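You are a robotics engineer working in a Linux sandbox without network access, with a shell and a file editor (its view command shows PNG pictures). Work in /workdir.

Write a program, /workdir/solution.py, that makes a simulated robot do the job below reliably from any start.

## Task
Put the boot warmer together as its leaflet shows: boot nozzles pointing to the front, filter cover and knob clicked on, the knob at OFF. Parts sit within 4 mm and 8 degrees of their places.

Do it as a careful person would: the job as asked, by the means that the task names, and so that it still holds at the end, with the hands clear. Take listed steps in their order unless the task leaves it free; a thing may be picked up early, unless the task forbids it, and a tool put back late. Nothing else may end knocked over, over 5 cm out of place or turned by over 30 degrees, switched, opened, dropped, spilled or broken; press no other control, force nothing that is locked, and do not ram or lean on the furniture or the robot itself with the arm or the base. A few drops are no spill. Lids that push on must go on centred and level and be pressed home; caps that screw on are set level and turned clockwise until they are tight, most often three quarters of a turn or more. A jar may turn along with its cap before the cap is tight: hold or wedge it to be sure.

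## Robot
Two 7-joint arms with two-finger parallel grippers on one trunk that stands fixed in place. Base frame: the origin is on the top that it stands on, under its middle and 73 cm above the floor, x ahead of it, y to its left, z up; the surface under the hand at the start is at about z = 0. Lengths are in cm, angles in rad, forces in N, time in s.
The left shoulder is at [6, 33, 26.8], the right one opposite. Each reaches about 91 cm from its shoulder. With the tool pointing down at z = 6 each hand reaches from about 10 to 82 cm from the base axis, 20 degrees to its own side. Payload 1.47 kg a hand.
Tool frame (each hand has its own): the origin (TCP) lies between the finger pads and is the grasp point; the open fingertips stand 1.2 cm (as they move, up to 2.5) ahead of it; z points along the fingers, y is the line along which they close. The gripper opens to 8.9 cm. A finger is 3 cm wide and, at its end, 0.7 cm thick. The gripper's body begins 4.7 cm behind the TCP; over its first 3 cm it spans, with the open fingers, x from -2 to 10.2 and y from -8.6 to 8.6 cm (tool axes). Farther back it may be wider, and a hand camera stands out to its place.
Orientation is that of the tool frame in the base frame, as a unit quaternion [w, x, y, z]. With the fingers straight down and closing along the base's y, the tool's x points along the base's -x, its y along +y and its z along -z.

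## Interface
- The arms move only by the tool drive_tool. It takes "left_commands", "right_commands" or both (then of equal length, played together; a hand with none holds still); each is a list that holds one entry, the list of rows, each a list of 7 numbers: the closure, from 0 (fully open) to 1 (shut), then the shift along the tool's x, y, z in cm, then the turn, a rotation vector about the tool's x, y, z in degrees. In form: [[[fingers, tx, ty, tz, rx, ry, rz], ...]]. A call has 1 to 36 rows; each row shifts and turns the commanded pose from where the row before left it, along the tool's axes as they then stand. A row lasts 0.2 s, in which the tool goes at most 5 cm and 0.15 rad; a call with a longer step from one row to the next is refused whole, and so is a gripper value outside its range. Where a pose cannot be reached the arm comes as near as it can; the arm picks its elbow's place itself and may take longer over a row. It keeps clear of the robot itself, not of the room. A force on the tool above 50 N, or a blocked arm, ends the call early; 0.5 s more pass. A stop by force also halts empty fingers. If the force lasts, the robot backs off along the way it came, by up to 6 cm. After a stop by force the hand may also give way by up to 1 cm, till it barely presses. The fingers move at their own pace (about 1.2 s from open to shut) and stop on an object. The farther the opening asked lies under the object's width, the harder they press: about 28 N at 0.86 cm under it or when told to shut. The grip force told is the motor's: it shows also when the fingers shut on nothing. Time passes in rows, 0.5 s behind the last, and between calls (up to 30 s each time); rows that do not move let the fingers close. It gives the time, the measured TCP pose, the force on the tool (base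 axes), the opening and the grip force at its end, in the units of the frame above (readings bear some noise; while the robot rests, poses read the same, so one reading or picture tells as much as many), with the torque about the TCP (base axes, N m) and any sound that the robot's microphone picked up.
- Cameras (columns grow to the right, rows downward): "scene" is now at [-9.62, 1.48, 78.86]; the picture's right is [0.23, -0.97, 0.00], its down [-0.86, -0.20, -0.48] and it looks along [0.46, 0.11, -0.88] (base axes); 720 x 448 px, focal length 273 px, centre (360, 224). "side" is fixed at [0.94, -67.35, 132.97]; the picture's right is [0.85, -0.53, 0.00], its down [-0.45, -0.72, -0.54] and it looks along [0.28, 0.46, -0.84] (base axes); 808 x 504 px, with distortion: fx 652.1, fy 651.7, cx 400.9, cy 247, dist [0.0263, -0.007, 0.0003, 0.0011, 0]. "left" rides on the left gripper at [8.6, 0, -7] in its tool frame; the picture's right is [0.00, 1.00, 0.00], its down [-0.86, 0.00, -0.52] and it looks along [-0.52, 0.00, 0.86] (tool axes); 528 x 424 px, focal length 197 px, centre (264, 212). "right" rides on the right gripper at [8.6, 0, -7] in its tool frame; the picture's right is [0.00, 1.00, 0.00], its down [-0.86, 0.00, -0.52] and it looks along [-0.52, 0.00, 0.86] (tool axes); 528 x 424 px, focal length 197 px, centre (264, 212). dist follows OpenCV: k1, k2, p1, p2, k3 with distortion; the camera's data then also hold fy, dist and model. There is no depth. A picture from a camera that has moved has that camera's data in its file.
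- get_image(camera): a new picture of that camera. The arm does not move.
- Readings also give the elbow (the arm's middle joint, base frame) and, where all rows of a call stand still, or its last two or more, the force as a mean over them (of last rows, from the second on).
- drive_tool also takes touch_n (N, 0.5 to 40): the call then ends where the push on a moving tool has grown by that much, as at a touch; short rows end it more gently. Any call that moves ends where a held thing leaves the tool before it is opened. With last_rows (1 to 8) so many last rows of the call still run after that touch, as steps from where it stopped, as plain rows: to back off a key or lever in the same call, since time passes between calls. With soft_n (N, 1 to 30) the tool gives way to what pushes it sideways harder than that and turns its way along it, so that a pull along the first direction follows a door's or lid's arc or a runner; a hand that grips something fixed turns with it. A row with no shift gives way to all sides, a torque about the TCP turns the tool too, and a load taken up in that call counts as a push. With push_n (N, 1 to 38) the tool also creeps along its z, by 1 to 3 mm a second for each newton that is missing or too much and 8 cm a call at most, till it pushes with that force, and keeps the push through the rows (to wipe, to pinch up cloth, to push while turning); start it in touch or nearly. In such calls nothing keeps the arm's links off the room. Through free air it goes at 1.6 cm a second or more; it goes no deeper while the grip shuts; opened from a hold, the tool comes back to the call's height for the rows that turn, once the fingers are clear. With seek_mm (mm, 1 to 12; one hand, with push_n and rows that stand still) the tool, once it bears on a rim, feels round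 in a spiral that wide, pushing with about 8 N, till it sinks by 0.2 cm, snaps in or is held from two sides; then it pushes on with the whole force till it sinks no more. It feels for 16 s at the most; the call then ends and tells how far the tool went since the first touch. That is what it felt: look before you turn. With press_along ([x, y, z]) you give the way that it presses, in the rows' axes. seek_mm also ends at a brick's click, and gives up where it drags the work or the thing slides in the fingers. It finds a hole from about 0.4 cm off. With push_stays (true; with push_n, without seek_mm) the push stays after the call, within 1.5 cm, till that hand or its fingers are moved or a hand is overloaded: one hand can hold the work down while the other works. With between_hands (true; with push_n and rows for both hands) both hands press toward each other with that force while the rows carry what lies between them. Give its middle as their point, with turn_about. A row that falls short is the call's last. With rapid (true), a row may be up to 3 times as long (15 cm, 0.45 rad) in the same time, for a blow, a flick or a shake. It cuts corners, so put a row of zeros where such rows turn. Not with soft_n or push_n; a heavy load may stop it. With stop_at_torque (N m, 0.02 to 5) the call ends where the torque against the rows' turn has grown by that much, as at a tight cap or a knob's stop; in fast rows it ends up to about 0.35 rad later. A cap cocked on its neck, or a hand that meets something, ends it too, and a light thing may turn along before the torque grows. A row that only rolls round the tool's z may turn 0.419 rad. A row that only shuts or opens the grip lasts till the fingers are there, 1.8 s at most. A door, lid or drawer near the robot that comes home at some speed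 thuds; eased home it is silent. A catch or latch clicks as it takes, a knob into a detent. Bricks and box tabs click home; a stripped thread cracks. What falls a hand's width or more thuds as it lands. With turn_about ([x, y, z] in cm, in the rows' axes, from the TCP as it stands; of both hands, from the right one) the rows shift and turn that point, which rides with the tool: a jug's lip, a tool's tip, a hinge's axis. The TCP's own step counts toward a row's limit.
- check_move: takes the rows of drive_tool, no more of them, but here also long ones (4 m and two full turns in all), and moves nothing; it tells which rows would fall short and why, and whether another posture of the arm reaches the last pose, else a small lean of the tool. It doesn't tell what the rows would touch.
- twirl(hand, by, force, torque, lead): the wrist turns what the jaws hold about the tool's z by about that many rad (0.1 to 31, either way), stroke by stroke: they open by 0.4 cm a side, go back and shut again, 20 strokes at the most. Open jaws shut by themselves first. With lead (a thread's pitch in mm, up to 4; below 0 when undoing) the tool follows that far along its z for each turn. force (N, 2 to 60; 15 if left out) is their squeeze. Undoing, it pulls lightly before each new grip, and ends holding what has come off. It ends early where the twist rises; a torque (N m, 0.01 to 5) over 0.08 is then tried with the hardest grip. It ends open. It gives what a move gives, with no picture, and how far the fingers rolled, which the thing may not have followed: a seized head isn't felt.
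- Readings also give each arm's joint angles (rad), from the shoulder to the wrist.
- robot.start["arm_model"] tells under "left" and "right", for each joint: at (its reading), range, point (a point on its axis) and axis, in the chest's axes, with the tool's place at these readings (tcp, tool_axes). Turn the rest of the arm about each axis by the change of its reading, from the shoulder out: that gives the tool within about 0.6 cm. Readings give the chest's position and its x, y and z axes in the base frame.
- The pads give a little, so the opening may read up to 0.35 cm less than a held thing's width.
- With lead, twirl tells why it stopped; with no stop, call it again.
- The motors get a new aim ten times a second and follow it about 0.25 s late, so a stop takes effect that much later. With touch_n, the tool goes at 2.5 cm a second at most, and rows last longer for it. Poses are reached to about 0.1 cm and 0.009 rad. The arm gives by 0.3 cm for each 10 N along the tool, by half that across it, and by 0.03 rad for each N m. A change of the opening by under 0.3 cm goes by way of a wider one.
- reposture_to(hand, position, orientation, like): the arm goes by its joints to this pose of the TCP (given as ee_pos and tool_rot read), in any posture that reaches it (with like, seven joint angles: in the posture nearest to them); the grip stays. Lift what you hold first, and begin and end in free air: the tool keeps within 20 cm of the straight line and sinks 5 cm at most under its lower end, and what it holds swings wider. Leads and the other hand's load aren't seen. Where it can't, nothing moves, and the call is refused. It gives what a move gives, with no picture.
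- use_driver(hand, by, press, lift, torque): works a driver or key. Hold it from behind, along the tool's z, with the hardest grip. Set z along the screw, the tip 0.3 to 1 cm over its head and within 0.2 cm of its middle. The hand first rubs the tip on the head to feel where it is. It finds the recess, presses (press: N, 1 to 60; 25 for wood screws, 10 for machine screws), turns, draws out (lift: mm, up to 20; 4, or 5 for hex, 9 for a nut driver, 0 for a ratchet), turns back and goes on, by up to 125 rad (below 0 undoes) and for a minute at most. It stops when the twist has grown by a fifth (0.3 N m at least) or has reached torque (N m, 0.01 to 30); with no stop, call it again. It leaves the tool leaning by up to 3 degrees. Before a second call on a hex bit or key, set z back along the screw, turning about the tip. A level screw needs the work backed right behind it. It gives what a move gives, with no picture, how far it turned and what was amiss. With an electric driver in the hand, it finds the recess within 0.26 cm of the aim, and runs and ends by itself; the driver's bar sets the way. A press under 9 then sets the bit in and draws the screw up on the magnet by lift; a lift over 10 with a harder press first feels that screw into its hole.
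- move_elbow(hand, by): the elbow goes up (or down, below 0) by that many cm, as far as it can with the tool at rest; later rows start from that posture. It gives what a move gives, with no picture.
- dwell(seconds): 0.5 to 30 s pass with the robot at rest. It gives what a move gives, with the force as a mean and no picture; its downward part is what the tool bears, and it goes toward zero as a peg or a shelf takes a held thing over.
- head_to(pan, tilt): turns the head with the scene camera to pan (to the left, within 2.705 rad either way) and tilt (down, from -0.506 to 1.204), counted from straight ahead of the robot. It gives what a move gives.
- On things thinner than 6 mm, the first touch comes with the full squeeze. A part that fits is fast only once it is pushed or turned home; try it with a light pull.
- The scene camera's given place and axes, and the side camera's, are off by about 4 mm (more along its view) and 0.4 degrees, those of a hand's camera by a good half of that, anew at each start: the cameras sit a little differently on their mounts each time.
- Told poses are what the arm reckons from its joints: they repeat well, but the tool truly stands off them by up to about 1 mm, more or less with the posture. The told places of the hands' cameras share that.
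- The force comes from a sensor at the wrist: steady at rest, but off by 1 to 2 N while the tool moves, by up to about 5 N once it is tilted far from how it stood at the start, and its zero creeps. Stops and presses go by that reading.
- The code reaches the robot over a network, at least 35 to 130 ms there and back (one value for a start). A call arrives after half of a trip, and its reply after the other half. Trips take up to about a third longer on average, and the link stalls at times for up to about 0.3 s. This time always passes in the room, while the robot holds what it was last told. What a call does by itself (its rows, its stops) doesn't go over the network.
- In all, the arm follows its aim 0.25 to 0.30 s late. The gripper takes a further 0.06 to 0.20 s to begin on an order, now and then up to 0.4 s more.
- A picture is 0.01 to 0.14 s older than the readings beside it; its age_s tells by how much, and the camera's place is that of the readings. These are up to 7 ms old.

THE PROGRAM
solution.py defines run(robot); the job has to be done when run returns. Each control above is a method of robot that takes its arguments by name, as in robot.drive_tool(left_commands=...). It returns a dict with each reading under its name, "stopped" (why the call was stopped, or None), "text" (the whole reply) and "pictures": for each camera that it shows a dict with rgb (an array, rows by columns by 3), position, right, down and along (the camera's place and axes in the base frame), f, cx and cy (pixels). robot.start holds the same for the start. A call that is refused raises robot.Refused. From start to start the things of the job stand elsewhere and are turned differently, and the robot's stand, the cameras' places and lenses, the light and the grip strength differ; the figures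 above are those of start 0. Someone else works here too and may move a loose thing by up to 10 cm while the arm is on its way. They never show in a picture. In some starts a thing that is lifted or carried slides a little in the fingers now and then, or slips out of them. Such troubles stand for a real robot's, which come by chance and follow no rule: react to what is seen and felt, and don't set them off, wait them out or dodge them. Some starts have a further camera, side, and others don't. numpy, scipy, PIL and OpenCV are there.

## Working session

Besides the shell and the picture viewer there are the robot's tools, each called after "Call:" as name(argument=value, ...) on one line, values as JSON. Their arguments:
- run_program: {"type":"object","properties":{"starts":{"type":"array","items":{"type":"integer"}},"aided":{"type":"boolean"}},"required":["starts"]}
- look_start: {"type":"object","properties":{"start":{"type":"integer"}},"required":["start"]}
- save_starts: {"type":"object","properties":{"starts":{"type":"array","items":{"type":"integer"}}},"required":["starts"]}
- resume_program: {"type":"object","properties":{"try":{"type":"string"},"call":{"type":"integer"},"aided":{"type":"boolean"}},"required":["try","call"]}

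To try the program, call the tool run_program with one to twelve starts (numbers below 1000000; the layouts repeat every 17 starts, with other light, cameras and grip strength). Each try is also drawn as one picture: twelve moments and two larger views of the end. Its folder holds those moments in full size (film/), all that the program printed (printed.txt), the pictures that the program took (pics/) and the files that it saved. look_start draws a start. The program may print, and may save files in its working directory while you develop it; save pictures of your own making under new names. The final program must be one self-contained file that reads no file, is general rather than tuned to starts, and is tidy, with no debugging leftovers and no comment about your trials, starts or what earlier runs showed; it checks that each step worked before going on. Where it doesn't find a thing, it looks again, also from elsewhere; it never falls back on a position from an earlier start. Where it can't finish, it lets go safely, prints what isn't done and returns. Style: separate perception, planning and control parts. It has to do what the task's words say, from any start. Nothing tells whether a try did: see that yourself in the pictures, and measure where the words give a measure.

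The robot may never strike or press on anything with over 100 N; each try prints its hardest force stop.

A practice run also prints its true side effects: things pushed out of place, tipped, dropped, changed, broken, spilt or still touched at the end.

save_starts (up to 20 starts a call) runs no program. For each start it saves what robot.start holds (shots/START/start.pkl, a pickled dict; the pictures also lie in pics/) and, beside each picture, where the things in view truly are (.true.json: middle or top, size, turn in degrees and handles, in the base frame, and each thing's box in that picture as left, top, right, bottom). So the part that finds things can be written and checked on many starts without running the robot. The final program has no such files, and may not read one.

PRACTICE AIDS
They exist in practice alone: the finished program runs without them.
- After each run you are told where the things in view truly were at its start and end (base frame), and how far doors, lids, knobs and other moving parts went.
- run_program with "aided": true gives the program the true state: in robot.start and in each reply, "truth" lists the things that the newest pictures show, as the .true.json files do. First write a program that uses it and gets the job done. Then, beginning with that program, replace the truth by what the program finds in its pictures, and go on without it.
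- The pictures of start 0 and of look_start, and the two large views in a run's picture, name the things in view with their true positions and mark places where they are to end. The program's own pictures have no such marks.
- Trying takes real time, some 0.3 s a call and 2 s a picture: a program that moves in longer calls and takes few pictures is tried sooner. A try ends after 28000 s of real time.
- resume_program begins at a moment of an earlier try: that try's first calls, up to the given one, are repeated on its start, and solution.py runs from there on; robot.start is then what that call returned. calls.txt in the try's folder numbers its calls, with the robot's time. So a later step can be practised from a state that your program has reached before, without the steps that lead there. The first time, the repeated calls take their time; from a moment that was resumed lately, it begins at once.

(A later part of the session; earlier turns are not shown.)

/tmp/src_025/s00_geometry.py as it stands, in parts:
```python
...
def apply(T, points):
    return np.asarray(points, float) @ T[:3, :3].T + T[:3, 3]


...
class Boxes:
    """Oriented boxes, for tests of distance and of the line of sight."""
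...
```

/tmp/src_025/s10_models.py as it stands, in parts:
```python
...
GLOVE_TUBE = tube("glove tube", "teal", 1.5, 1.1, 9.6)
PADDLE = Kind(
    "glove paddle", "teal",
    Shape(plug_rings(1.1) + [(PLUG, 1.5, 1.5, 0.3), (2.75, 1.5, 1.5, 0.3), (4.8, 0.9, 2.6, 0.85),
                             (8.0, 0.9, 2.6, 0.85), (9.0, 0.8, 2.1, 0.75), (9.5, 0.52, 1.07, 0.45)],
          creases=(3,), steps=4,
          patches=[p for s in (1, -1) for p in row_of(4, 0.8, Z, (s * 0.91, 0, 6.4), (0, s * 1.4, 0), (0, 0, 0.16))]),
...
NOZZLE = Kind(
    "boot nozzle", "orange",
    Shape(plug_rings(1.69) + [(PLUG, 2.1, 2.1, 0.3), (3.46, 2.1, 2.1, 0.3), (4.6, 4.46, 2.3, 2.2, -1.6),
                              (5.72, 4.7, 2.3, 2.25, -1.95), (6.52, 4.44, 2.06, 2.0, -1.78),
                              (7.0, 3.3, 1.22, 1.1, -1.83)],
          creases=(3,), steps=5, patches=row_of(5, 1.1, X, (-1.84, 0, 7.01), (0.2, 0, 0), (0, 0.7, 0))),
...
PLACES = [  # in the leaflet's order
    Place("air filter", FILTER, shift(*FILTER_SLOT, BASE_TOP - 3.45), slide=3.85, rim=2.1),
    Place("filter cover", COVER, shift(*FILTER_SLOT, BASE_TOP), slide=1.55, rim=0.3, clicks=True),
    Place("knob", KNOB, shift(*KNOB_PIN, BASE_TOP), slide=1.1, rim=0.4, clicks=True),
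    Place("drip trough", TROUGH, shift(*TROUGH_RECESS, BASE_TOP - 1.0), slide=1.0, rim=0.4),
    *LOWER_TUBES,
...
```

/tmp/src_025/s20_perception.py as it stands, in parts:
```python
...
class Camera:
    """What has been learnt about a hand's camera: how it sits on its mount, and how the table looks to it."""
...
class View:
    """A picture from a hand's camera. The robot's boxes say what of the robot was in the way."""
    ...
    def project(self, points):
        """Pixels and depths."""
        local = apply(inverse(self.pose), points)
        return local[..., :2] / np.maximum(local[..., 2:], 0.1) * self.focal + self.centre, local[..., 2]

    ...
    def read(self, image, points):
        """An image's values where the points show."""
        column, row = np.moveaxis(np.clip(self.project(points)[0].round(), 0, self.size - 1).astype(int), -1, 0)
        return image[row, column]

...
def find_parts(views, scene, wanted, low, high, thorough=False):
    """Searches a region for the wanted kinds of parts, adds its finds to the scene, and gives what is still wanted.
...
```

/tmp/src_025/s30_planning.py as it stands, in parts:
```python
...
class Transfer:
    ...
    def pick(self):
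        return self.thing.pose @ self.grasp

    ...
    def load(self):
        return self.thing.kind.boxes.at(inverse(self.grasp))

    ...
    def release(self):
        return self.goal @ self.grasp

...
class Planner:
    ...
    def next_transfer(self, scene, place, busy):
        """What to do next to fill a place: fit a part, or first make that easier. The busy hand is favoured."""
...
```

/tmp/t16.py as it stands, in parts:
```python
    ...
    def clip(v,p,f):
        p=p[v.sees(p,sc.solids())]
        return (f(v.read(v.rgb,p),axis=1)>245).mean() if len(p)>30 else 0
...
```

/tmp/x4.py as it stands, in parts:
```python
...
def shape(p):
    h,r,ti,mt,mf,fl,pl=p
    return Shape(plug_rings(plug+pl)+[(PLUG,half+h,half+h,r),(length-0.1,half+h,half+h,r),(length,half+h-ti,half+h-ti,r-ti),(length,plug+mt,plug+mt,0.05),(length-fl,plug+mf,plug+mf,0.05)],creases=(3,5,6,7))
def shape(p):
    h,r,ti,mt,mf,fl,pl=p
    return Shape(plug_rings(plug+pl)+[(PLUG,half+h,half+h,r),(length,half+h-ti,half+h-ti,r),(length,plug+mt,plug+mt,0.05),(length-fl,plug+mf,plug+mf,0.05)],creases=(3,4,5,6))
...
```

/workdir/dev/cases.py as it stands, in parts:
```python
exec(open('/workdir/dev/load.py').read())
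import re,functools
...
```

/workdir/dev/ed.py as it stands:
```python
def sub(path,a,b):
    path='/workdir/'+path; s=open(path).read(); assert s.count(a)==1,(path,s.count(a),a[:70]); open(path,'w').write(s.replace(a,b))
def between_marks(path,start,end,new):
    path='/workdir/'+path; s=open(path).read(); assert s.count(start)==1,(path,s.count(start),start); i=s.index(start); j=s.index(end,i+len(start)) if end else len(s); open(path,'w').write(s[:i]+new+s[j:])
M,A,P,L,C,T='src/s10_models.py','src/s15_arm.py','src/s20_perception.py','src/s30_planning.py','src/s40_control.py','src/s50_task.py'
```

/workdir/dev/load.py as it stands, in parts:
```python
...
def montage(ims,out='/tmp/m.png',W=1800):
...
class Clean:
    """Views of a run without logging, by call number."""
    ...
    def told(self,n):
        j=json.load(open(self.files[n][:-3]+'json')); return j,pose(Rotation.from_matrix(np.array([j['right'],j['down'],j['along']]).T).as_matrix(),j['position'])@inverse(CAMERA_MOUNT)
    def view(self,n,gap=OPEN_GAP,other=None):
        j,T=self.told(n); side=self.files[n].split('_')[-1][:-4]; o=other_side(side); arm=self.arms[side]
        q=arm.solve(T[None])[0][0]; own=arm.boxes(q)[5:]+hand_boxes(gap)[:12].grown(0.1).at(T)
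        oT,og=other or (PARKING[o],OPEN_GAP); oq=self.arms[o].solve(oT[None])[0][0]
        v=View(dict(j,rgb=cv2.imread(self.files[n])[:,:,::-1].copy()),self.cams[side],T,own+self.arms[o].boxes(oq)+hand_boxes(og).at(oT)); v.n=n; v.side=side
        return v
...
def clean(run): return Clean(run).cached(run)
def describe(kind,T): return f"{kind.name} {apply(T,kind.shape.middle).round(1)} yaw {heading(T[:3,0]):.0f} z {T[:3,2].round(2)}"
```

```bash
cd /workdir && cat src/s30_planning.py
```

```text
# ======================================================================================
# Planning: routes through the room, viewpoints, and how to take each part to its place
# ======================================================================================

CRUISE = 14.5  # between places, the hand and its load stay above the tallest loose part
STAND_OFF = 11.0  # from this far back the hand looks at what it will take or has let go
HOVER = 3.0  # from this far up it aims what it holds
LIFT = 4.5  # this takes a part out of any socket
PLAY = 0.7  # room between an open finger and the part
DETOUR = 2.5  # the drawback of handling a part once more
SELF_MARGIN = 2.4  # the robot lets its hand come no nearer to itself
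PARKING = {"left": shift(14, 60, 40) @ turn(Z, 250) @ DOWN, "right": shift(14, -60, 40) @ turn(Z, 110) @ DOWN}


@dataclass(eq=False)
class Leg:
    """A piece of a route: to a posture, with the tool on a straight line or else by the joints."""
    posture: np.ndarray
    by_joints: bool = False


class Mover:
    """An arm in its surroundings, with the fingers at one opening and perhaps a load between them."""

    def __init__(self, arm, obstacles, other_arm, gap, load=None):
        self.arm, self.hand = arm, hand_boxes(gap)
        self.laden = self.hand + (load or Boxes())
        self.obstacles = obstacles + other_arm + arm.housing
        self.keep_out = (COLUMNS + other_arm.grown(1.0)).grown(SELF_MARGIN)
        around = obstacles + other_arm.grown(SELF_MARGIN)
        self.around_links = around[np.linalg.norm(around.poses[:, :2, 3] - arm.shoulder[:2], axis=1) > 1]

    def lowest(self, tools):
        """How low the hand and its load hang."""
        return (tools[:, 2, :3] @ self.laden.corners().reshape(-1, 3).T).min(1) + tools[:, 2, 3]

    def link_room(self, q):
        """How far the links stay from the obstacles."""
        distances = self.around_links.distance(self.arm.balls(q).reshape(-1, 3)).reshape(len(q), -1)
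        return (distances - self.arm.ball_radii).min(1)

    def self_room(self, q):
        """How much farther the hand stays from the robot itself than it has to."""
        return self.hand.clearance(self.arm.tools(q), self.keep_out)

    def room(self, q):
        by_robot = np.minimum(self.link_room(q), self.self_room(q))
        return np.minimum(self.laden.clearance(self.arm.tools(q), self.obstacles), by_robot + 0.7)

    def _climb(self, q, room):
        """Postures from q straight upward while they keep that much room, and how low the hand hangs in each."""
        T = self.arm.tools(q)
        lowest = self.lowest(T)[0]
        rises = np.arange(0, max(CRUISE + 35 - lowest, 1), 1.25)
        above, reached = self.arm.follow(np.array([shift(z=rise) @ T[0] for rise in rises]), q)
        count = max(np.cumprod(reached & (self.room(above) > room)).sum(), 1)
        return above[:count], lowest + rises[:count]

    def _bends(self, a, b):
        """Postures to pass through on the way from a to b: none, on the straight line, or nearer the robot."""
        yield []
        middle = (a + b) / 2
        A, B, halfway = self.arm.tools([a, b, middle])
        midpoint = np.r_[(A + B)[:2, 3] / 2, max(A[2, 3], B[2, 3])]
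        hub = np.array([self.arm.shoulder[0] + 30, 0.8 * self.arm.shoulder[1], midpoint[2] + 4])
        for point in (midpoint, (midpoint + hub) / 2, hub):
            q, reached = self.arm.follow(pose(halfway[:3, :3], point)[None], middle)
            if reached[0]:
                yield [q[0]]

    def _room_along(self, *keys):
        """The least room on the way through some postures."""
        sweeps = [np.linspace(p, q, int(np.abs(q - p).max() / 0.04) + 2) for p, q in zip(keys, keys[1:])]
        return self.room(np.concatenate(sweeps)).min()

    def route(self, start, goal, least=0.9):
        """Legs that lead up, across and down from one posture to another with at least so much room, or None."""
        ends = np.minimum(self.room(np.array([start, goal])) - 0.15, 0.5)
        if np.abs(goal - start).max() < 0.2 and self._room_along(start, goal) > ends.min():
            return [Leg(goal)]
        (up, up_levels), (down, down_levels) = self._climb(start, ends[0]), self._climb(goal, ends[1])
        steps = sorted({(min(up_levels.searchsorted(CRUISE + rise), len(up) - 1),
                         min(down_levels.searchsorted(CRUISE + rise), len(down) - 1))
                        for rise in (0, 5, 10, 15, 20, 27, 35)})
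        best, most = None, least
        for i, j in steps:
            for bend in self._bends(up[i], down[j]):
                room = self._room_along(up[i], *bend, down[j])
                if room > most:
                    across = [Leg(q, by_joints=True) for q in (*bend, down[j])]
                    best, most = [Leg(up[i])] * bool(i) + across + [Leg(goal)] * bool(j), room + 0.2
                if room > 2.5:
                    return best
        return best

    def _sidesteps(self, q):
        """Short, straight legs out of a tight spot, the one that ends with the most room first."""
        T, least, ends = self.arm.tools(q)[0], min(self.room(q[None])[0] - 0.15, 0.5), []
        for azimuth, elevation in itertools.product(range(0, 360, 45), (10, 45)):
            way = apply(turn(Z, azimuth) @ turn(Y, -elevation), X)
            path, reached = self.arm.follow(np.array([shift(*distance * way) @ T for distance in range(1, 13)]), q)
            room = self.room(path)
            count = np.cumprod(reached & (room > least)).sum()
            if count > 3:
                ends.append((room[count - 1], Leg(path[count - 1])))
        yield from ([leg] for _, leg in sorted(ends, key=lambda end: -end[0])[:3])

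    def any_route(self, start, haven, goal):
        """A route that, failing a direct one, calls at a safe posture, sidesteps first, or makes do with less room."""
        for least in (0.9, 0.5):
            onward = cache(lambda: self.route(haven, goal, least))
            for lead in itertools.chain([[]], self._sidesteps(start)):
                here = lead[-1].posture if lead else start
                direct = self.route(here, goal, least)
                if direct:
                    return lead + direct
                out = onward() and self.route(here, haven, least)
                if out:
                    return lead + out + onward()
        return None


def viewpoint(target, distance, azimuth, elevation, lead=12.0):
    """The tool pose whose camera stands at this bearing from the target.

    The target then shows lead degrees off the tool's axis, toward the fingers.
    """
    bearing = turn(Z, azimuth) @ turn(Y, 90 - elevation)
    T = bearing @ turn(Y, -lead) @ turn(X, 180)
    T[:3, 3] = target + distance * bearing[:3, 2] - T[:3, :3] @ CAMERA_MOUNT[:3, 3]
    return T


def opening_for(width):
    return min(width + 2 * PLAY, OPEN_GAP)


def reaching_hand(width):
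    """The room that the hand takes up while it comes in along its axis and shuts on that width."""
    opening = opening_for(width)
    palms = [palm_boxes(opening).at(shift(z=-back)) for back in np.linspace(0, STAND_OFF, 4)]
    return sum(palms, finger_boxes(opening) + finger_boxes(width)[[0, 4]])


# Where on the pads a part's grip point may lie: to the side, and behind the tips.
PAD_SPOTS = [(0, 0.6), (0.6, 0.6), (-0.6, 0.6), (0, 0.15), (1.1, 0.4), (-1.1, 0.4)]


def pad_drawback(kind, grasps, width):
    """Grows as the pads bear on less of the part, and farther from the line along which it is pushed home."""
    cells = ground_grid((-1.35, 1.4), (0.15, 2.6), 0.3).reshape(-1, 3)
    pad = np.c_[cells[:, 0], cells[:, 2], fingertip(width) - cells[:, 1]]
    points = pad @ grasps[:, :3, :3].transpose(0, 2, 1) + grasps[:, None, :3, 3]
    bearing = kind.boxes.distance(points.reshape(-1, 3)).reshape(len(grasps), -1) < 0
    area = 0.09 * bearing.sum(1) + 1e-6
    centre = 0.09 * (points * bearing[..., None]).sum(1) / area[:, None]
    return np.where(area > 0.6, 3 / area + 0.4 * np.hypot(centre[:, 0], centre[:, 1]), np.inf)


@cache
def grasps_of(kind):
    """For each width: tool poses in the part's frame and their drawbacks, by approach and by spot on the pads."""
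    groups = {}
    for axis, width, drawback, points in kind.grips:
        first = X if abs(axis @ Z) > 0.9 else -Z
        for (rank, point), side, angle in itertools.product(enumerate(points), (1, -1), range(0, 360, 15)):
            z = apply(turn(axis, angle), first)
            T = pose(np.array([np.cross(side * axis, z), side * axis, z]).T, point)
            row = [(T @ shift(-aside, 0, behind - fingertip(width)), drawback + 0.05 * rank + 0.2 * abs(aside))
                   for aside, behind in PAD_SPOTS]
            groups.setdefault(width, []).append(row)
    grasps = {}
    for width, rows in groups.items():
        poses, costs = (np.array([[entry[k] for entry in row] for row in rows]) for k in (0, 1))
        flat = poses.reshape(-1, 4, 4)
        free = ((palm_boxes(width).clearance(flat, kind.boxes, 1) > 0.6)
                & (finger_boxes(width + 0.3).clearance(flat, kind.boxes, 1) > 0))
        grasps[width] = poses, costs + np.where(free, pad_drawback(kind, flat, width), np.inf).reshape(costs.shape)
    return grasps


def crowding(room, wanted, least):
    """The drawback of having so little room."""
    return np.where(room > least, 3 * np.maximum(1 - room / wanted, 0) ** 2, np.inf)


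@dataclass
class Transfer:
    """A way to take a thing to a goal. The grasp is the tool's pose in the part's frame."""
    cost: float
    side: str
    thing: Thing
    grasp: np.ndarray
    width: float
    goal: np.ndarray
    at_pick: np.ndarray
    at_goal: np.ndarray
    place: Place = None
    backs_out: bool = False
    drags: bool = False

    @property
    def pick(self):
        return self.thing.pose @ self.grasp

    @property
    def lifted(self):
        """Where the route sets off: straight above the pick, or back along the fingers if something overhangs it."""
        return shift(z=LIFT) @ self.pick @ shift(z=-STAND_OFF * self.backs_out)

    @property
    def clear_of_part(self):
        """How far back from the pick the fingertips are still short of the part."""
        skin = apply(inverse(self.grasp), self.thing.kind.skin)
        return min(fingertip(self.width) - skin[np.abs(skin[:, 0]) < 2.2, 2].min() + 2.0, STAND_OFF - 3)

    @property
    def load(self):
        return self.thing.kind.boxes.at(inverse(self.grasp))

    @property
    def release(self):
        return self.goal @ self.grasp

    @property
    def hover(self):
        return shift(z=HOVER + (self.place.slide if self.place else 0)) @ self.release


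class Planner:
    """Chooses grasps and viewpoints. It reckons with one arm at work and the other one parked."""

    def __init__(self, arms):
        self.arms = arms
        self.parked = {side: arm.solve(PARKING[side][None])[0][0] for side, arm in arms.items()}
        self.shoulders = sum((arm.housing for arm in arms.values()), Boxes())
        self.mishaps = []  # hands, and tool poses that have brought them trouble

    def _mover(self, scene, side, without, gap, load=None, other_arm=None):
        other = other_side(side)
        other_arm = other_arm or self.arms[other].boxes(self.parked[other]) + hand_boxes(OPEN_GAP).at(PARKING[other])
        return Mover(self.arms[side], scene.ground + scene.wall + scene.solids(without), other_arm, gap, load)

    def _wariness(self, side, tools):
        """The drawback of poses that are like those which have brought trouble."""
        drawback = np.zeros(len(tools))
        for hand, T in self.mishaps:
            near = np.linalg.norm(tools[:, :3, 3] - T[:3, 3], axis=1) < 6
            angles = np.linalg.norm(rotation_vector(tools[:, :3, :3] @ T[:3, :3].T), axis=1)
            alike = np.maximum(1 - angles / 0.8, 0)
            drawback += near * (0.4 + 1.6 * alike if hand == side else 0.6 * alike)
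        return drawback

    @staticmethod
    def _stance(scene, tools, width):
        """The drawback of the hand's slant: infinite if it points upward or the fingertips meet the ground."""
        slant = np.arccos(np.clip(-tools[..., 2, 2], -1, 1))
        corners = np.array([(x, y, fingertip(width), 1) for x in (-1.6, 1.6)
                            for y in np.array([-1, 1]) * (opening_for(width) / 2 + 0.75)])
        tips = np.einsum("...ij,cj->...ci", tools[..., :3, :], corners)
        above = (tips[..., 2] - scene.height(tips.reshape(-1, 3)).reshape(tips.shape[:-1])).min(-1)
        return np.where((slant < 1.65) & (above > 0.15), 1.2 * slant ** 2 + 0.6 * slant ** 4, np.inf)

    def cramp(self, scene, thing, tools, width):
        """The drawback of what stands around the hand at these poses."""
        hand = reaching_hand(width)
        others = scene.fixtures() + scene.wall + self.shoulders + boxes_of(t for t in scene.loose if t is not thing)
        floor = scene.ground + (BASE_BOXES + BASE_FITTINGS).at(scene.base)
        return (crowding(hand.clearance(tools, others, 1.5), 1.5, 0.25)
                + crowding(hand.clearance(tools, boxes_of(scene.assembled()), 0.8), 0.8, 0.15)
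                + crowding(hand.clearance(tools, floor, 0.3), 0.3, 0.03) / 3
                + crowding(palm_boxes(opening_for(width)).clearance(tools, floor, 1.5), 1.5, 0.4))

    def _postures(self, scene, side, thing, tools, width):
        """The arm's postures for some tool poses, and their drawbacks."""
        q, strain = self.arms[side].solve(tools)
        mover = self._mover(scene, side, thing, opening_for(width))
        crossing = np.maximum(-np.sign(self.arms[side].shoulder[1]) * tools[:, 1, 3], 0)
        return q, (strain + crowding(mover.link_room(q), 3.0, 0.0) + crowding(mover.self_room(q), 0.8, 0.0) / 2
                   + 0.015 * crossing + self._wariness(side, tools))

    def _options(self, scene, thing, goals, place):
        for width, (grasps, costs) in grasps_of(thing.kind).items():
            costs = costs + self._stance(scene, thing.pose @ grasps, width)
            usable = np.isfinite(costs)
            costs[usable] += self.cramp(scene, thing, thing.pose @ grasps[usable], width)
            grasps, costs = (values[np.isfinite(costs).any(1)] for values in (grasps, costs))
            if not len(grasps):
                continue
            both = np.array([costs + self._stance(scene, goal @ grasps, width) for goal in goals])
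            for side in self.arms:
                at_pick, effort = self._postures(scene, side, thing, thing.pose @ grasps[:, 0], width)
                totals = both.min(2) + effort
                ranks = totals.argsort(1).argsort(1)
                g, n = np.nonzero(np.isfinite(totals) & (ranks < max(400 // len(goals), 25)))
                if not len(n):
                    continue
                chosen = grasps[n, both[g, n].argmin(1)]
                at_goal, effort = self._postures(scene, side, thing, goals[g] @ chosen, width)
                totals = (totals[g, n] + effort + self.cramp(scene, thing, goals[g] @ chosen, width)
                          + 0.04 * ((at_goal - at_pick[n]) ** 2).sum(1))
                for k in np.nonzero(np.isfinite(totals))[0]:
                    yield Transfer(totals[k], side, thing, chosen[k], width, goals[g[k]], at_pick[n[k]], at_goal[k],
                                   place)

    def _rehearse(self, scene, transfer):
        """Whether the arm can do every leg of a transfer."""
        arm, back = self.arms[transfer.side], shift(z=-STAND_OFF)
        stops = [transfer.pick @ back, shift(z=LIFT) @ transfer.pick, transfer.lifted, transfer.pick,
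                 transfer.hover, transfer.release @ back]
        q, reached = arm.follow(np.array(stops), np.repeat([transfer.at_pick, transfer.at_goal], (4, 2), 0))
        empty = self._mover(scene, transfer.side, None, opening_for(transfer.width))
        laden = self._mover(scene, transfer.side, transfer.thing, transfer.width, transfer.load)
        if not reached.all() or min(empty.link_room(q).min(), empty.self_room(q).min()) < 0:
            return False
        if not transfer.drags and (laden.room(np.r_[np.linspace(q[1], q[2], 5), q[4:5]]).min() < 0.2
                                   or laden.route(q[2], q[4]) is None):
            return False
        return all(empty.route(self.parked[transfer.side], q[k]) is not None for k in (0, 5))

    def _best(self, scene, options, rank=lambda option: option.cost):
        """The best of some transfers that works. Those that are much like one that doesn't are passed over."""
        failed = []
        for option in sorted(options, key=rank):
            postures = np.r_[option.at_pick, option.at_goal]
            if any(np.abs(postures - other).max() < 0.08 for other in failed):
                continue
            for way in (option, replace(option, backs_out=True)):
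                if self._rehearse(scene, way):
                    return way
            failed.append(postures)
            if len(failed) > 40:
                break
        return None

    def _fittings(self, scene, thing, place):
        if thing.kind is KNOB and thing.pose[2, 2] < 0.7:
            return []
        return list(self._options(scene, thing, np.array([scene.base @ place.pose @ S for S in place.turns]), place))

    @staticmethod
    def free_spots(scene, thing, count=4):
        """Level spots with room around them, well apart."""
        points = apply(scene.board, ground_grid((-24, 26), (-70, 70), 2.0)).reshape(-1, 3)
        points[:, 2] = scene.height(points)
        reach = np.ptp(thing.kind.shape.vertices, axis=0).max() / 2 + 1
        rim = [points + reach * turn(Z, angle)[:3, 0] for angle in range(0, 360, 45)]
        level = np.all([(scene.height(p) == points[:, 2]) & (scene.table.distance(p * [1, 1, 0] - 4 * Z) < -0.9)
                        for p in rim], 0) & (points[:, 2] < 2)
        room = np.minimum(scene.solids(thing).distance(points + Z), -scene.table.grown((0, 0, 50)).distance(points) + 3)
        appeal = np.minimum(room, 14) - 0.03 * np.abs(points - thing.middle).sum(1)
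        appeal[~level | (room <= reach + 1)] = -np.inf
        spots = []
        while len(spots) < count and np.isfinite(appeal.max()):
            spots.append(points[appeal.argmax()])
            appeal[np.linalg.norm(points - spots[-1], axis=1) < 12] = -np.inf
        return spots

    def _set_downs(self, scene, thing, rest):
        """Transfers that leave a thing resting in a certain way on a free spot."""
        turns = [rest @ S for S in thing.kind.symmetries]
        turns = [T for k, T in enumerate(turns) if not any(T[2, :3] @ other[2, :3] > 0.95 for other in turns[:k])]
        goals = [shift(*spot) @ turn(Z, yaw) @ T for spot in self.free_spots(scene, thing)
                 for yaw in range(0, 360, 45) for T in turns]
        return list(self._options(scene, thing, np.array(goals), None)) if goals else []

    def _effort_from(self, scene, thing, T, place):
        """How hard a thing would be to fit if it lay elsewhere: at once, or after standing it up."""
        moved = Thing(thing.kind, T)
        scene = replace(scene, loose=[moved if other is thing else other for other in scene.loose])
        direct = min((option.cost for option in self._fittings(scene, moved, place)), default=np.inf)
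        return direct if direct < np.inf or T[2, 2] > 0.9 else 2 * DETOUR + 10 * np.arccos(T[2, 2])

    def _regrasp(self, scene, thing, place):
        """The best transfer that sets a thing down to be gripped anew, its cost including what follows.

        The thing is stood up or left on the same side. Only if that is of little help is it laid on another.
        """
        kind, candidates = thing.kind, []
        now = max(kind.rests, key=lambda rest: max((rest @ S)[2, :3] @ thing.pose[2, :3] for S in kind.symmetries))
        for rest in sorted(kind.rests, key=lambda rest: (rest is not now and rest[2, 2] < 0.99, -rest[2, 2])):
            upright = rest[2, 2] > 0.99
            if not upright and rest is not now and any(other.cost < 4 * DETOUR for other in candidates):
                break
            by_heading = {}
            for option in sorted(self._set_downs(scene, thing, rest), key=lambda option: option.cost):
                by_heading.setdefault(() if upright else tuple(option.goal[:2, 2].round(1)), []).append(option)
            for best in filter(None, (self._best(scene, options[:8]) for options in by_heading.values())):
                effort = self._effort_from(scene, thing, best.goal, place)
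                candidates.append(replace(best, cost=best.cost + DETOUR + effort))
        return min(candidates, key=lambda option: option.cost, default=None)

    def _clearing(self, scene, thing, place):
        """The best transfer that takes a neighbour out of a thing's way, its cost including what follows."""
        candidates = []
        for other in scene.loose:
            if other is not thing and np.linalg.norm(other.middle - thing.middle) < 14:
                cleared = replace(scene, loose=[t for t in scene.loose if t is not other])
                effort = self._effort_from(cleared, thing, thing.pose, place)
                best = effort < 2 * DETOUR and self._best(scene, self._set_downs(scene, other, other.kind.rests[0]))
                if best:
                    candidates.append(replace(best, cost=best.cost + DETOUR + effort))
        return min(candidates, key=lambda option: option.cost, default=None)

    def _slides(self, scene, thing):
        """Level, free shifts that bring a thing into more open surroundings, the best first."""
        solids = scene.solids(thing) + scene.wall
        shifts = np.array([apply(turn(Z, angle), way * X) for way in (4, 8, 12, 16) for angle in range(0, 360, 20)])
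        over = thing.middle + np.r_[[0 * X], shifts][:, None] + np.outer((0, 6, 12), Z)
        openness = np.minimum((solids + self.shoulders).distance(over.reshape(-1, 3)), 12).reshape(-1, 3).mean(1)
        gains = openness[1:] - openness[0] - 0.1 * np.linalg.norm(shifts, axis=1)
        least = thing.kind.boxes.clearance(thing.pose[None], solids, 0.9)[0] - 0.1
        skin = apply(thing.pose, thing.kind.skin[::5])
        for k in np.argsort(-gains)[:(gains > 0.5).sum()]:
            path = np.outer(np.linspace(0.1, 1, 10), shifts[k])
            swept = (skin + path[:, None]).reshape(-1, 3)
            if (thing.kind.boxes.clearance(np.array([shift(*p) @ thing.pose for p in path]), solids, 1).min() > least
                    and scene.height(swept).max() <= scene.height(skin).max()
                    and not np.ptp(scene.height(skin + shifts[k]))
                    and scene.table.distance(swept * [1, 1, 0] - 2.5 * Z).max() < -2):
                yield shifts[k]

    def _drag(self, scene, thing):
        """A transfer that slides a thing into the open, with the shut fingertips pressing on its top."""
        eye = apply(thing.pose, thing.kind.mass_centre) + 20 * Z
        top = eye - Z * min(thing.boxes.depth(eye, -Z[None])[0], 20)
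        leans = [turn(Z, azimuth) @ turn(Y, slant) @ DOWN @ turn(Z, roll) for azimuth in range(0, 360, 30)
                 for slant in (0, 15, 30, 45) for roll in range(0, 360, 90)]
        lowest_corners = [shift(*np.sign(T[2, :2].round(2)) * (1.5, 0.7), -fingertip(0)) for T in leans]
        tools = shift(*top) @ np.array(leans) @ np.array(lowest_corners)
        costs = 2 * (1 + tools[:, 2, 2]) + self.cramp(scene, thing, tools, 0)
        tools, costs = tools[np.isfinite(costs)], costs[np.isfinite(costs)]
        for offset in itertools.islice(self._slides(scene, thing), 8 * bool(len(tools))):
            moved = shift(*offset)
            totals = costs + sum(self.cramp(scene, thing, shift(*offset * k / 4) @ tools, 0) for k in range(1, 5))
            options = []
            for side in self.arms:
                at_pick, first = self._postures(scene, side, thing, tools, 0)
                at_goal, last = self._postures(scene, side, thing, moved @ tools, 0)
                sums = totals + first + last + np.where(np.abs(at_goal - at_pick).max(1) < 1, 0, np.inf)
                options += [Transfer(sums[k], side, thing, inverse(thing.pose) @ tools[k], 0, moved @ thing.pose,
                                     at_pick[k], at_goal[k], drags=True) for k in np.nonzero(np.isfinite(sums))[0]]
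            best = self._best(scene, options)
            if best:
                return best
        return None

    def put_aside(self, scene, transfer, joints):
        """The same transfer with a new goal: a free spot, on which the part rests as it did before."""
        kind, side = transfer.thing.kind, transfer.side
        spots = [shift(*spot) @ turn(Z, yaw) @ shift(*-transfer.thing.middle) @ transfer.thing.pose
                 for spot in self.free_spots(scene, transfer.thing, 8) for yaw in range(0, 360, 30)]
        goals = np.array([settled(kind, T, scene) for T in spots]).reshape(-1, 4, 4)
        q, effort = self._postures(scene, side, None, goals @ transfer.grasp, transfer.width)
        effort += self.cramp(scene, None, shift(z=0.5) @ goals @ transfer.grasp, transfer.width)
        laden = self._mover(scene, side, None, transfer.width, transfer.load)
        for k in np.argsort(effort)[:min(np.isfinite(effort).sum(), 30)]:
            aside = replace(transfer, goal=goals[k], at_goal=q[k], place=None)
            above, reached = self.arms[side].follow(aside.hover[None], q[k])
            if reached[0] and laden.any_route(joints, self.parked[side], above[0]):
                return aside
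        return None

    @staticmethod
    def _outlooks(mover, targets, blockers, distances, elevations):
        """Poses from which a hand's camera sees some points, with their postures, lines of sight and drawbacks."""
        middle = targets.mean(0)
        tools = np.array([viewpoint(middle, distance, azimuth, elevation) for distance in distances
                          for elevation in elevations for azimuth in range(0, 360, 30)])
        eyes = (tools @ CAMERA_MOUNT)[:, :3, 3]
        hidden = np.array([blockers.hide(eye, targets).mean() for eye in eyes])
        q, strain = mover.arm.solve(tools)
        safe = (mover.lowest(tools) > CRUISE - 1) & (mover.room(q) > 2.5)
        costs = strain + 2 * hidden + np.linalg.norm(eyes - middle, axis=1) / 20
        return tools, q, unit(middle - eyes), np.where(safe, costs, np.inf)

    def viewpoints(self, scene, point, sides, load=None, count=3):
        """A hand, and poses from which it sees a point from different sides. Earlier sides are favoured."""
        targets = point + np.array([Z, 2 * X, -2 * X, 2 * Y, -2 * Y]) + Z
        blockers = scene.solids()[scene.solids().distances(point[None])[:, 0] > 2.5]
        tours = []
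        for rank, side in enumerate(sides):
            mover = self._mover(scene, side, None, OPEN_GAP, load)
            tools, q, sights, costs = self._outlooks(mover, targets, blockers, (27, 34), (58, 72))
            chosen, total = [], 0.5 * rank
            while len(chosen) < count and np.isfinite(costs.min()):
                chosen.append(costs.argmin())
                total += costs.min() - 10
                costs = costs + 4 * np.maximum(1 - np.linalg.norm(sights - sights[chosen[-1]], axis=1) / 0.7, 0)
            tours.append((total, side, [tools[k] for k in sorted(chosen, key=lambda k: q[k, 6])]))
        return min(tours, key=lambda tour: tour[0])[1:]

    def side_viewpoints(self, scene, transfer, holder):
        """Poses from which the other hand sees a hovering part and its goal from the side, the best first."""
        kind, hover = transfer.thing.kind, transfer.hover
        mover = self._mover(scene, other_side(transfer.side), None, OPEN_GAP, None, holder + transfer.load.at(hover))
        foot = (hover @ inverse(transfer.grasp))[:3, 3]
        targets = foot + np.outer((-HOVER + 0.5, -1, 0, 1, 0.6 * kind.shape.middle[2], kind.shape.middle[2]), Z)
        tools, _, sights, costs = self._outlooks(mover, targets, scene.solids() + holder, (21, 27, 34), (20, 35, 50))
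        own_sight = unit(foot - (hover @ CAMERA_MOUNT)[:3, 3])
        costs += 2 * (sights @ own_sight) ** 2 - (sights @ hover[:3, 1]) ** 2
        return tools[np.argsort(costs)[:min(np.isfinite(costs).sum(), 6)]]

    def next_transfer(self, scene, place, busy):
        """What to do next to fill a place: fit a part, or first make that easier. The busy hand is favoured."""
        things = [thing for thing in scene.loose if thing.kind is place.kind]
        options = [option for thing in things for option in self._fittings(scene, thing, place)]
        plans = [self._best(scene, options, lambda option: option.cost - 0.2 * (option.side == busy))]
        for detour, thing in itertools.product((self._clearing, self._regrasp), things):
            if min((plan.cost for plan in plans if plan), default=np.inf) > 2 * DETOUR:
                plans.append(detour(scene, thing, place))
        if not any(plans):
            plans = [self._drag(scene, thing) for thing in things]
        return min(filter(None, plans), key=lambda plan: plan.cost, default=None)
```

```bash
cd /workdir && cat src/s40_control.py; for s in 343 346 348 350 351; do echo == $s; cat runs/025_start$s/printed.txt; done
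```

```text
# ======================================================================================
# Control: rows for the robot, and what it reads back
# ======================================================================================

class Setback(Exception):
    """A step that didn't go as planned, and where that was."""

    def __init__(self, text, where=None):
        super().__init__(text)
        self.where = where


class NoWay(Setback):
    """A move that wasn't begun."""


class Stuck(Exception):
    """The job can't go on."""


def rows_along(path, closure, stride):
    """Rows that follow a path of tool poses, setting off and ending gently."""
    steps = np.array([separation(A, B) for A, B in zip(path, path[1:])])
    effort = np.r_[0, np.cumsum(np.maximum(steps[:, 0] / stride, steps[:, 1] / 7.5) + 1e-9)]
    count = int(np.ceil(effort[-1]))
    shares = np.ones(count) if count < 2 else np.r_[0.5, np.ones(count - 1), 0.5]
    places = np.interp(np.cumsum(shares) / shares.sum() * effort[-1], effort, np.arange(len(path)))
    rows, here = [], path[0]
    for place in places:
        k = min(int(place), len(path) - 2)
        there = between(path[k], path[k + 1], place - k)
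        step = inverse(here) @ there
        rows.append([closure, *step[:3, 3].tolist(), *np.degrees(rotation_vector(step[:3, :3])).tolist()])
        here = there
    return rows


class Hand:
    """One arm of the robot, with its gripper and its camera."""

    def __init__(self, robot, name):
        self.robot, self.name = robot, name
        start = robot.start
        self.arm = Arm(start["arm_model"][name], pose(np.array(start["chest axes"]).T, start["chest position"]))
        self.catches = 0  # snaps heard less pops heard
        self._read(start)
        self.closure = float(np.clip(1 - self.gap / OPEN_GAP, 0, 1))

    def _read(self, reply):
        w, x, y, z = reply[f"{self.name}_tool_rot"]
        self.pose = pose(Rotation.from_quat([x, y, z, w]).as_matrix(), reply[f"{self.name}_ee_pos"])
        self.joints = np.array(reply[f"{self.name}_joint angles"], float)
        self.gap = reply[f"{self.name}_finger_gap"]
        self.force = np.array(reply[f"{self.name}_wrist_force"], float)
        self._listen(reply)
        return reply["stopped"]

    def _listen(self, reply):
        heard = str(reply.get("heard", ""))
        self.catches += heard.count("snap") - heard.count("pop")

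    def _drive(self, rows, **options):
        """Plays the rows. Gives the reason why they were stopped, or None."""
        for first in range(0, len(rows), 36):
            commands = {f"{self.name}_commands": [rows[first:first + 36]]}
            try:
                stopped = self._read(self.robot.drive_tool(**commands, **options))
            except self.robot.Refused as refusal:
                raise Setback(f"the {self.name} hand refused a move: {refusal}") from None
            if stopped:
                return stopped
        return None

    def _still(self, count=1):
        return [[self.closure, 0, 0, 0, 0, 0, 0]] * count

    def slide(self, *targets, stride=3.0, **options):
        """Goes in straight lines through the targets."""
        corners = [self.pose, *targets]
        rows = [row for A, B in zip(corners, corners[1:]) for row in rows_along([A, B], self.closure, stride)]
        return self._drive(rows, **options)

    def travel(self, legs, target):
        """Follows a route that ends at the target."""
        for leg in legs:
            end = target if leg is legs[-1] else self.arm.tools(leg.posture)[0]
            stopped = self._swing(leg.posture, end) if leg.by_joints else self.slide(end, stride=4.0)
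            if not stopped and leg is legs[-1] and self.is_off(end, 0.3) and not self.is_off(end, 1.5):
                stopped = self.slide(end)
            if stopped or self.is_off(end, 0.6 if leg is legs[-1] else 1.5):
                raise Setback(f"the {self.name} hand didn't get through: {stopped or 'out of reach'}")

    def is_off(self, target, tolerance):
        distance, angle = separation(self.pose, target)
        return distance > tolerance or angle > 3 * tolerance

    def _swing(self, posture, end):
        """Goes by the joints, in pieces so short that the robot has no reason to choose another way."""
        change = np.abs(posture - self.joints)
        if change.max() < 0.2:
            return self.slide(end)
        stops = np.linspace(self.joints, posture, int(change[:6].max() / 1.2) + 2)[1:]
        for q, T in zip(stops, [*self.arm.tools(stops)[:-1], end]):
            x, y, z, w = Rotation.from_matrix(T[:3, :3]).as_quat().tolist()
            try:
                stopped = self._read(self.robot.reposture_to(hand=self.name, position=T[:3, 3].tolist(),
                                                             orientation=[w, x, y, z], like=q.tolist()))
            except self.robot.Refused:
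                on_the_way = self.arm.tools(np.linspace(self.joints, q, 20)[1:-1])
                stopped = self._drive(rows_along([self.pose, *on_the_way, T], self.closure, 4.0))
            if stopped or self.is_off(T, 1.5):
                return stopped or "out of reach"
        return None

    def open_to(self, gap):
        self.closure = float(np.clip(1 - gap / OPEN_GAP, 0, 1))
        self._drive(self._still())

    def grip(self):
        self.closure = 1.0
        self._drive(self._still())
        self._drive(self._still())

    def holds(self, width):
        return self.closure == 1.0 and -0.5 < self.gap - width < 0.4

    def lower(self, target, force):
        """Goes slowly toward a target till it meets that force. The stop leaves the hand all but unloaded."""
        return self.slide(target, stride=0.25, touch_n=force)

    def seek(self):
        """Feels around on a rim for the way in."""
        self._drive(self._still(6), push_n=10, press_along=self._downward(), seek_mm=4)

    def drag(self, target):
        return self.slide(target, stride=0.6, push_n=5, press_along=self._downward())

    def _downward(self):
        return (-self.pose[2, :3]).tolist()

    def _weigh(self):
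        self._drive(self._still(3))
        return self.force[2]

    def resists_pull(self):
        """Whether what the hand holds stays put under a light pull."""
        at_rest = self._weigh()
        for _ in range(5):
            self.slide(shift(z=0.07) @ self.pose)
            if at_rest - self._weigh() > 3:
                return True
        return False

    def picture(self):
        reply = self.robot.get_image(camera=self.name)
        self._listen(reply)
        return reply["pictures"][self.name]
== 343
Setback: the knob doesn't go in.
The boot warmer is put together.
== 346
Setback: the knob doesn't go in.
Setback: the timer knob isn't as it was.
Setback: the left hand didn't get through: stopped (left hand): the held thing left the tool; the commanded pose is now the measured one.
The boot warmer is put together.
== 348
Setback: the knob isn't in its place.
The boot warmer is put together.
== 350
The boot warmer is put together.
== 351
Setback: the fingers met something by the timer knob.
The boot warmer is put together.
```

```bash
cd /workdir && python /tmp/e.py && cat > /tmp/d344.py <<'E'
exec(open('/workdir/dev/load.py').read())
c=clean('025_start344'); s=c.scene
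s.loose=[t for t in s.loose if t.kind in (GLOVE_TUBE,PADDLE)]
s.fitted={p:p.pose for p in PLACES[:9]}
p=np.array([37,-36.9,0])
for ns in ((295,297,299),(336,338,340),(301,303,305,307,309,311)):
    V=[c.view(n,gap=2.5) for n in ns]
    s2=replace(s,loose=list(s.loose))
    w=find_parts(V,s2,[NOZZLE],(*p[:2]-22,0.3),(*p[:2]+22,13),False)
    n=[t for t in s2.loose if t.kind is NOZZLE]
    print(ns,[describe(t.kind,t.pose) for t in n],[apply(t.pose,NOZZLE.shape.vertices)[:,2].min() for t in n])
    if n and len(ns)==3:
        t=time.time(); tr=c.planner.next_transfer(s2,PLACES[9],'right'); print(time.time()-t)
        if tr: print(tr.cost,tr.side,tr.thing.kind.name,tr.place and tr.place.name,tr.width,'pick z',tr.pick[:3,2],'rel z',tr.release[:3,2],tr.backs_out,describe(NOZZLE,tr.goal))
E
OMP_NUM_THREADS=1 python /tmp/d344.py
```

```text
(295, 297, 299) ['boot nozzle [ 36.9 -36.8   3.7] yaw -1 z [-0.78  0.03  0.62]'] [np.float64(1.1317417306092667)]
14.76890230178833
4.31007254211297 right boot nozzle None 4.6 pick z [-0.14 -0.   -0.99] rel z [-0.17  0.17 -0.97] False boot nozzle [ 51.9 -50.    2.2] yaw -45 z [-0.51  0.51  0.7 ]
(336, 338, 340) ['boot nozzle [ 37.  -36.8   3.7] yaw -2 z [-0.78  0.03  0.62]'] [np.float64(1.1089038937855498)]
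14.62530255317688
4.301208570925539 right boot nozzle None 4.6 pick z [-0.14  0.   -0.99] rel z [-0.17  0.17 -0.97] False boot nozzle [ 51.9 -50.    2.2] yaw -45 z [-0.51  0.51  0.7 ]
(301, 303, 305, 307, 309, 311) ['boot nozzle [ 36.9 -36.8   3.8] yaw -1 z [-0.79  0.03  0.62]'] [np.float64(1.2023414078756405)]
```

```bash
cd /workdir && for s in 343 346 348 350 351; do echo == $s; python dev/pics.py 025_start$s t0=130 t1=330 | cut -c1-1500; done; head -c 600 runs/025_start343/calls.txt
```

```text
== 343
72l t134 (27.4,38.3,14.9) s15 | 74l t137 (27.4,36.3,8.2) s15 | 82l t150 (33.9,15.7,15.8) s15 | 88l t161 (33.9,12.9,21.9) s15 | 95r t173 (27.2,-25.5,14.9) s15 | 97r t176 (26.3,-27.2,7.7) s15 | 105r t190 (33.9,6.7,15.3) s15 | 107r t192 (34.0,6.8,15.3) s12 | 109r t194 (34.0,6.9,15.5) s11 | 111l t197 (44.5,25.5,27.4) s58 | 133r t234 (34.0,6.7,15.5) s16 | 137r t238 (33.8,6.4,15.2) s18 | 139r t239 (33.9,6.5,15.3) s18 | 141l t242 (33.8,21.5,25.1) s58 | 160r t269 (34.0,6.4,15.2) s19 | 162r t271 (33.8,6.4,15.2) s18 | 164l t273 (33.8,21.5,25.1) s58 | 186r t306 (53.8,-52.2,5.8) s18 | 191r t314 (50.9,-53.8,13.6) s17 | 195r t322 (30.0,6.6,28.6) s20 | 197r t325 (33.3,5.7,29.0) s6 | 199r t328 (35.7,3.2,28.7) s20
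== 346
67l t133 (35.9,6.1,21.7) s15 | 75r t150 (27.3,25.1,15.3) s0 | 77r t152 (27.4,25.0,7.7) s0 | 85r t165 (33.8,6.3,15.8) s1 | 91r t177 (34.0,6.2,22.3) s0 | 96r t185 (29.3,-40.0,14.9) s15 | 98r t187 (27.6,-39.5,7.7) s15 | 106r t200 (33.9,-3.0,15.4) s15 | 108r t202 (33.8,-3.1,15.2) s15 | 110r t204 (33.7,-3.1,15.0) s15 | 114l t211 (19.4,5.2,32.5) s43 | 135r t242 (33.8,-3.0,15.1) s15 | 137r t244 (33.9,-3.1,15.1) s16 | 141l t250 (19.4,5.2,32.5) s43 | 162r t281 (33.8,-3.0,15.1) s16 | 164r t282 (33.8,-3.0,15.1) s16 | 168l t289 (19.3,5.2,32.5) s43 | 192r t328 (53.5,-66.0,5.8) s17
== 348
67l t136 (35.9,1.1,21.8) s14 | 75r t153 (27.2,23.3,14.9) s15 | 77r t155 (27.4,21.3,8.1) s15 | 85r t167 (33.8,1.6,15.8) s15 | 93r t184 (33.9,4.4,21.8) s15 | 98r t192 (29.1,-45.2,14.8) s15 | 100r t194 (27.5,-44.6,7.7) s15 | 108r t207 (33.7,-8.2,15.4) s15 | 110r t210 (33.9,-8.2,15.3) s17 | 112r t212 (33.9,-8.1,15.4) s17 | 115l t217 (41.4,4.7,25.0) s58 | 123r t234 (36.5,-10.3,21.8) s18 | 125r t238 (32.0,-5.0,29.6) s20 | 127r t240 (37.2,-6.4,29.7) s20 | 129r t243 (35.8,-11.7,29.6) s20 | 133r t250 (26.1,-27.6,15.8) s15 | 135r t253 (24.8,-29.1,8.2) s16 | 144r t270 (27.6,-2.5,15.2) s15 | 152r t287 (27.6,0.3,21.9) s15 | 154r t289 (24.3,-1.2,28.9) s20 | 156r t291 (29.5,0.2,28.8) s20 | 158r t294 (30.9,-4.9,28.9) s20 | 161r t305 (50.6,-6.8,22.4) s0 | 163r t308 (50.5,-6.7,16.3) s0 | 171r t323 (41.0,2.1,21.4) s0
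== 350
69r t135 (33.9,-4.0,22.4) s1 | 73r t142 (27.1,15.2,15.3) s1 | 75r t144 (27.2,14.8,7.7) s0 | 83r t157 (33.8,-3.9,15.9) s0 | 89r t168 (34.0,-3.9,22.4) s1 | 94r t176 (29.1,-50.3,14.9) s15 | 96r t180 (27.4,-49.6,7.8) s15 | 104r t193 (33.6,-13.2,15.4) s15 | 106r t194 (33.7,-13.2,15.3) s17 | 108r t196 (33.7,-13.0,15.3) s17 | 111l t202 (41.4,-0.3,25.1) s58 | 119r t219 (36.2,-15.2,21.7) s17 | 121r t233 (26.2,-31.6,30.9) s6 | 123r t236 (30.5,-30.3,23.9) s20 | 125r t238 (29.1,-35.5,23.9) s20 | 129r t272 (26.5,-44.2,15.9) s15 | 131r t276 (26.6,-42.0,8.1) s15 | 140r t291 (27.5,-2.1,15.2) s15 | 146r t302 (27.3,0.8,21.8) s16 | 148r t304 (24.2,-6.2,28.9) s20 | 150r t306 (29.4,-4.8,29.0) s20 | 152r t309 (30.8,-10.0,28.9) s20 | 155r t320 (57.9,-35.3,21.2) s0 | 157r t324 (58.0,-35.7,15.1) s1
== 351
69l t137 (35.3,6.3,22.3) s12 | 77r t150 (27.5,27.1,15.3) s0 | 79r t153 (27.4,27.0,7.6) s0 | 87r t165 (34.0,8.4,15.8) s0 | 93r t176 (33.9,8.2,22.3) s0 | 98r t182 (28.6,-39.6,15.3) s0 | 100r t186 (28.7,-39.8,7.5) s1 | 105r t194 (29.7,-36.4,22.6) s20 | 107r t197 (28.8,-39.7,23.0) s6 | 109r t199 (26.4,-42.1,22.6) s20 | 112r t226 (35.6,-45.1,20.7) s15 | 114r t228 (34.1,-45.3,15.3) s15 | 122r t242 (52.8,-49.9,13.1) s15 | 124r t244 (52.7,-49.9,13.7) s15 | 129r t253 (55.7,-49.9,21.2) s15 | 134r t260 (29.6,-40.2,15.2) s1 | 136r t264 (29.7,-40.2,7.4) s0 | 144r t278 (34.0,-3.1,15.2) s0 | 146r t280 (33.8,-3.0,15.3) s3 | 148r t282 (33.9,-3.1,15.2) s4 | 151l t287 (46.8,4.4,25.0) s58 | 161r t309 (33.1,-2.2,22.1) s5 | 167r t329 (11.7,-49.6,12.9) s35
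1 1.9 s reposture_to
2 3.6 s reposture_to
3 5.4 s reposture_to
4 7.5 s reposture_to
5 9.5 s reposture_to
6 9.6 s get_image
7 11.5 s reposture_to
8 11.6 s get_image
9 13.4 s reposture_to
10 13.5 s get_image
11 15.7 s reposture_to
12 17.7 s reposture_to
13 19.3 s reposture_to
14 19.4 s get_image
15 21.2 s reposture_to
16 21.2 s get_image
17 23.0 s reposture_to
18 23.1 s get_image
19 29.4 s reposture_to
20 29.5 s get_image
21 31.8 s reposture_to
22 31.9 s get_image
23 34.0 s reposture_to
24 34.1 s get_image
25 36.4 s reposture_to
26 36.4 s get_image
27 41.3 s reposture_to
28 41.4 s get_image
29 4
```

```bash
cd /workdir && cat > /tmp/k.py <<'E'
exec(open('/workdir/dev/load.py').read())
ims=[]
for run,ns in (('025_start343',(97,105,109,111,133,139,141,164)),('025_start346',(98,106,110,114,135,137,141,168)),('025_start350',(96,104,108,111,119)),('025_start348',(100,108,112,115,123))):
    c=Clean(run); own=None
    for n in ns:
        j,T=c.told(n); side=c.files[n].split('_')[-1][:-4]
        if side=='right': own=T
        v=View(dict(j,rgb=cv2.imread(c.files[n])[:,:,::-1].copy()),Camera(),T,Boxes())
        tgt=apply(own,[0,0,2.5]) if side=='right' else apply(own,[0,0,2.5])-[0,0,2]
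        u,d=v.project(np.array([tgt])); u=u[0]; r=int(197*5/d[0])
        x0,y0=int(u[0]-r),int(u[1]-r)
        im=cv2.imread(c.files[n])[max(y0,0):y0+2*r,max(x0,0):x0+2*r]
        im=cv2.resize(np.clip(im*1.3,0,255).astype(np.uint8),(300,300),interpolation=cv2.INTER_CUBIC); cv2.putText(im,f'{run[-3:]} {n}{side[0]}',(4,16),0,0.6,(0,255,255),2); ims.append(im)
montage(ims)
E
OMP_NUM_THREADS=1 python /tmp/k.py; sed -n 105,165p runs/025_start343/calls.txt | tr '\n' ';'
```

```text
105 189.8 s get_image;106 191.7 s drive_tool;107 191.8 s get_image;108 193.7 s drive_tool;109 193.8 s get_image;110 196.8 s reposture_to;111 196.9 s get_image;112 199.7 s reposture_to;113 203.2 s drive_tool;114 205.0 s drive_tool;115 206.8 s drive_tool;116 208.7 s drive_tool;117 216.2 s drive_tool;118 217.6 s drive_tool;119 219.3 s drive_tool;120 221.3 s drive_tool;121 222.1 s drive_tool;122 223.3 s drive_tool;123 224.1 s drive_tool;124 225.3 s drive_tool;125 226.1 s drive_tool;126 227.3 s drive_tool;127 228.2 s drive_tool;128 229.3 s drive_tool;129 230.2 s drive_tool;130 231.3 s drive_tool;131 232.8 s drive_tool;132 233.6 s drive_tool;133 233.6 s get_image;134 235.3 s drive_tool;135 236.5 s reposture_to;136 237.4 s drive_tool;137 237.5 s get_image;138 239.3 s drive_tool;139 239.4 s get_image;140 242.3 s reposture_to;141 242.4 s get_image;142 244.3 s reposture_to;143 249.3 s drive_tool;144 252.0 s drive_tool;145 253.4 s drive_tool;146 255.4 s drive_tool;147 256.6 s drive_tool;148 257.4 s drive_tool;149 258.6 s drive_tool;150 259.4 s drive_tool;151 260.6 s drive_tool;152 261.4 s drive_tool;153 262.6 s drive_tool;154 263.4 s drive_tool;155 264.6 s drive_tool;156 265.4 s drive_tool;157 266.6 s drive_tool;158 268.0 s drive_tool;159 268.8 s drive_tool;160 268.9 s get_image;161 270.5 s drive_tool;162 270.6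 s get_image;163 272.7 s reposture_to;164 272.8 s get_image;165 274.7 s reposture_to;
```

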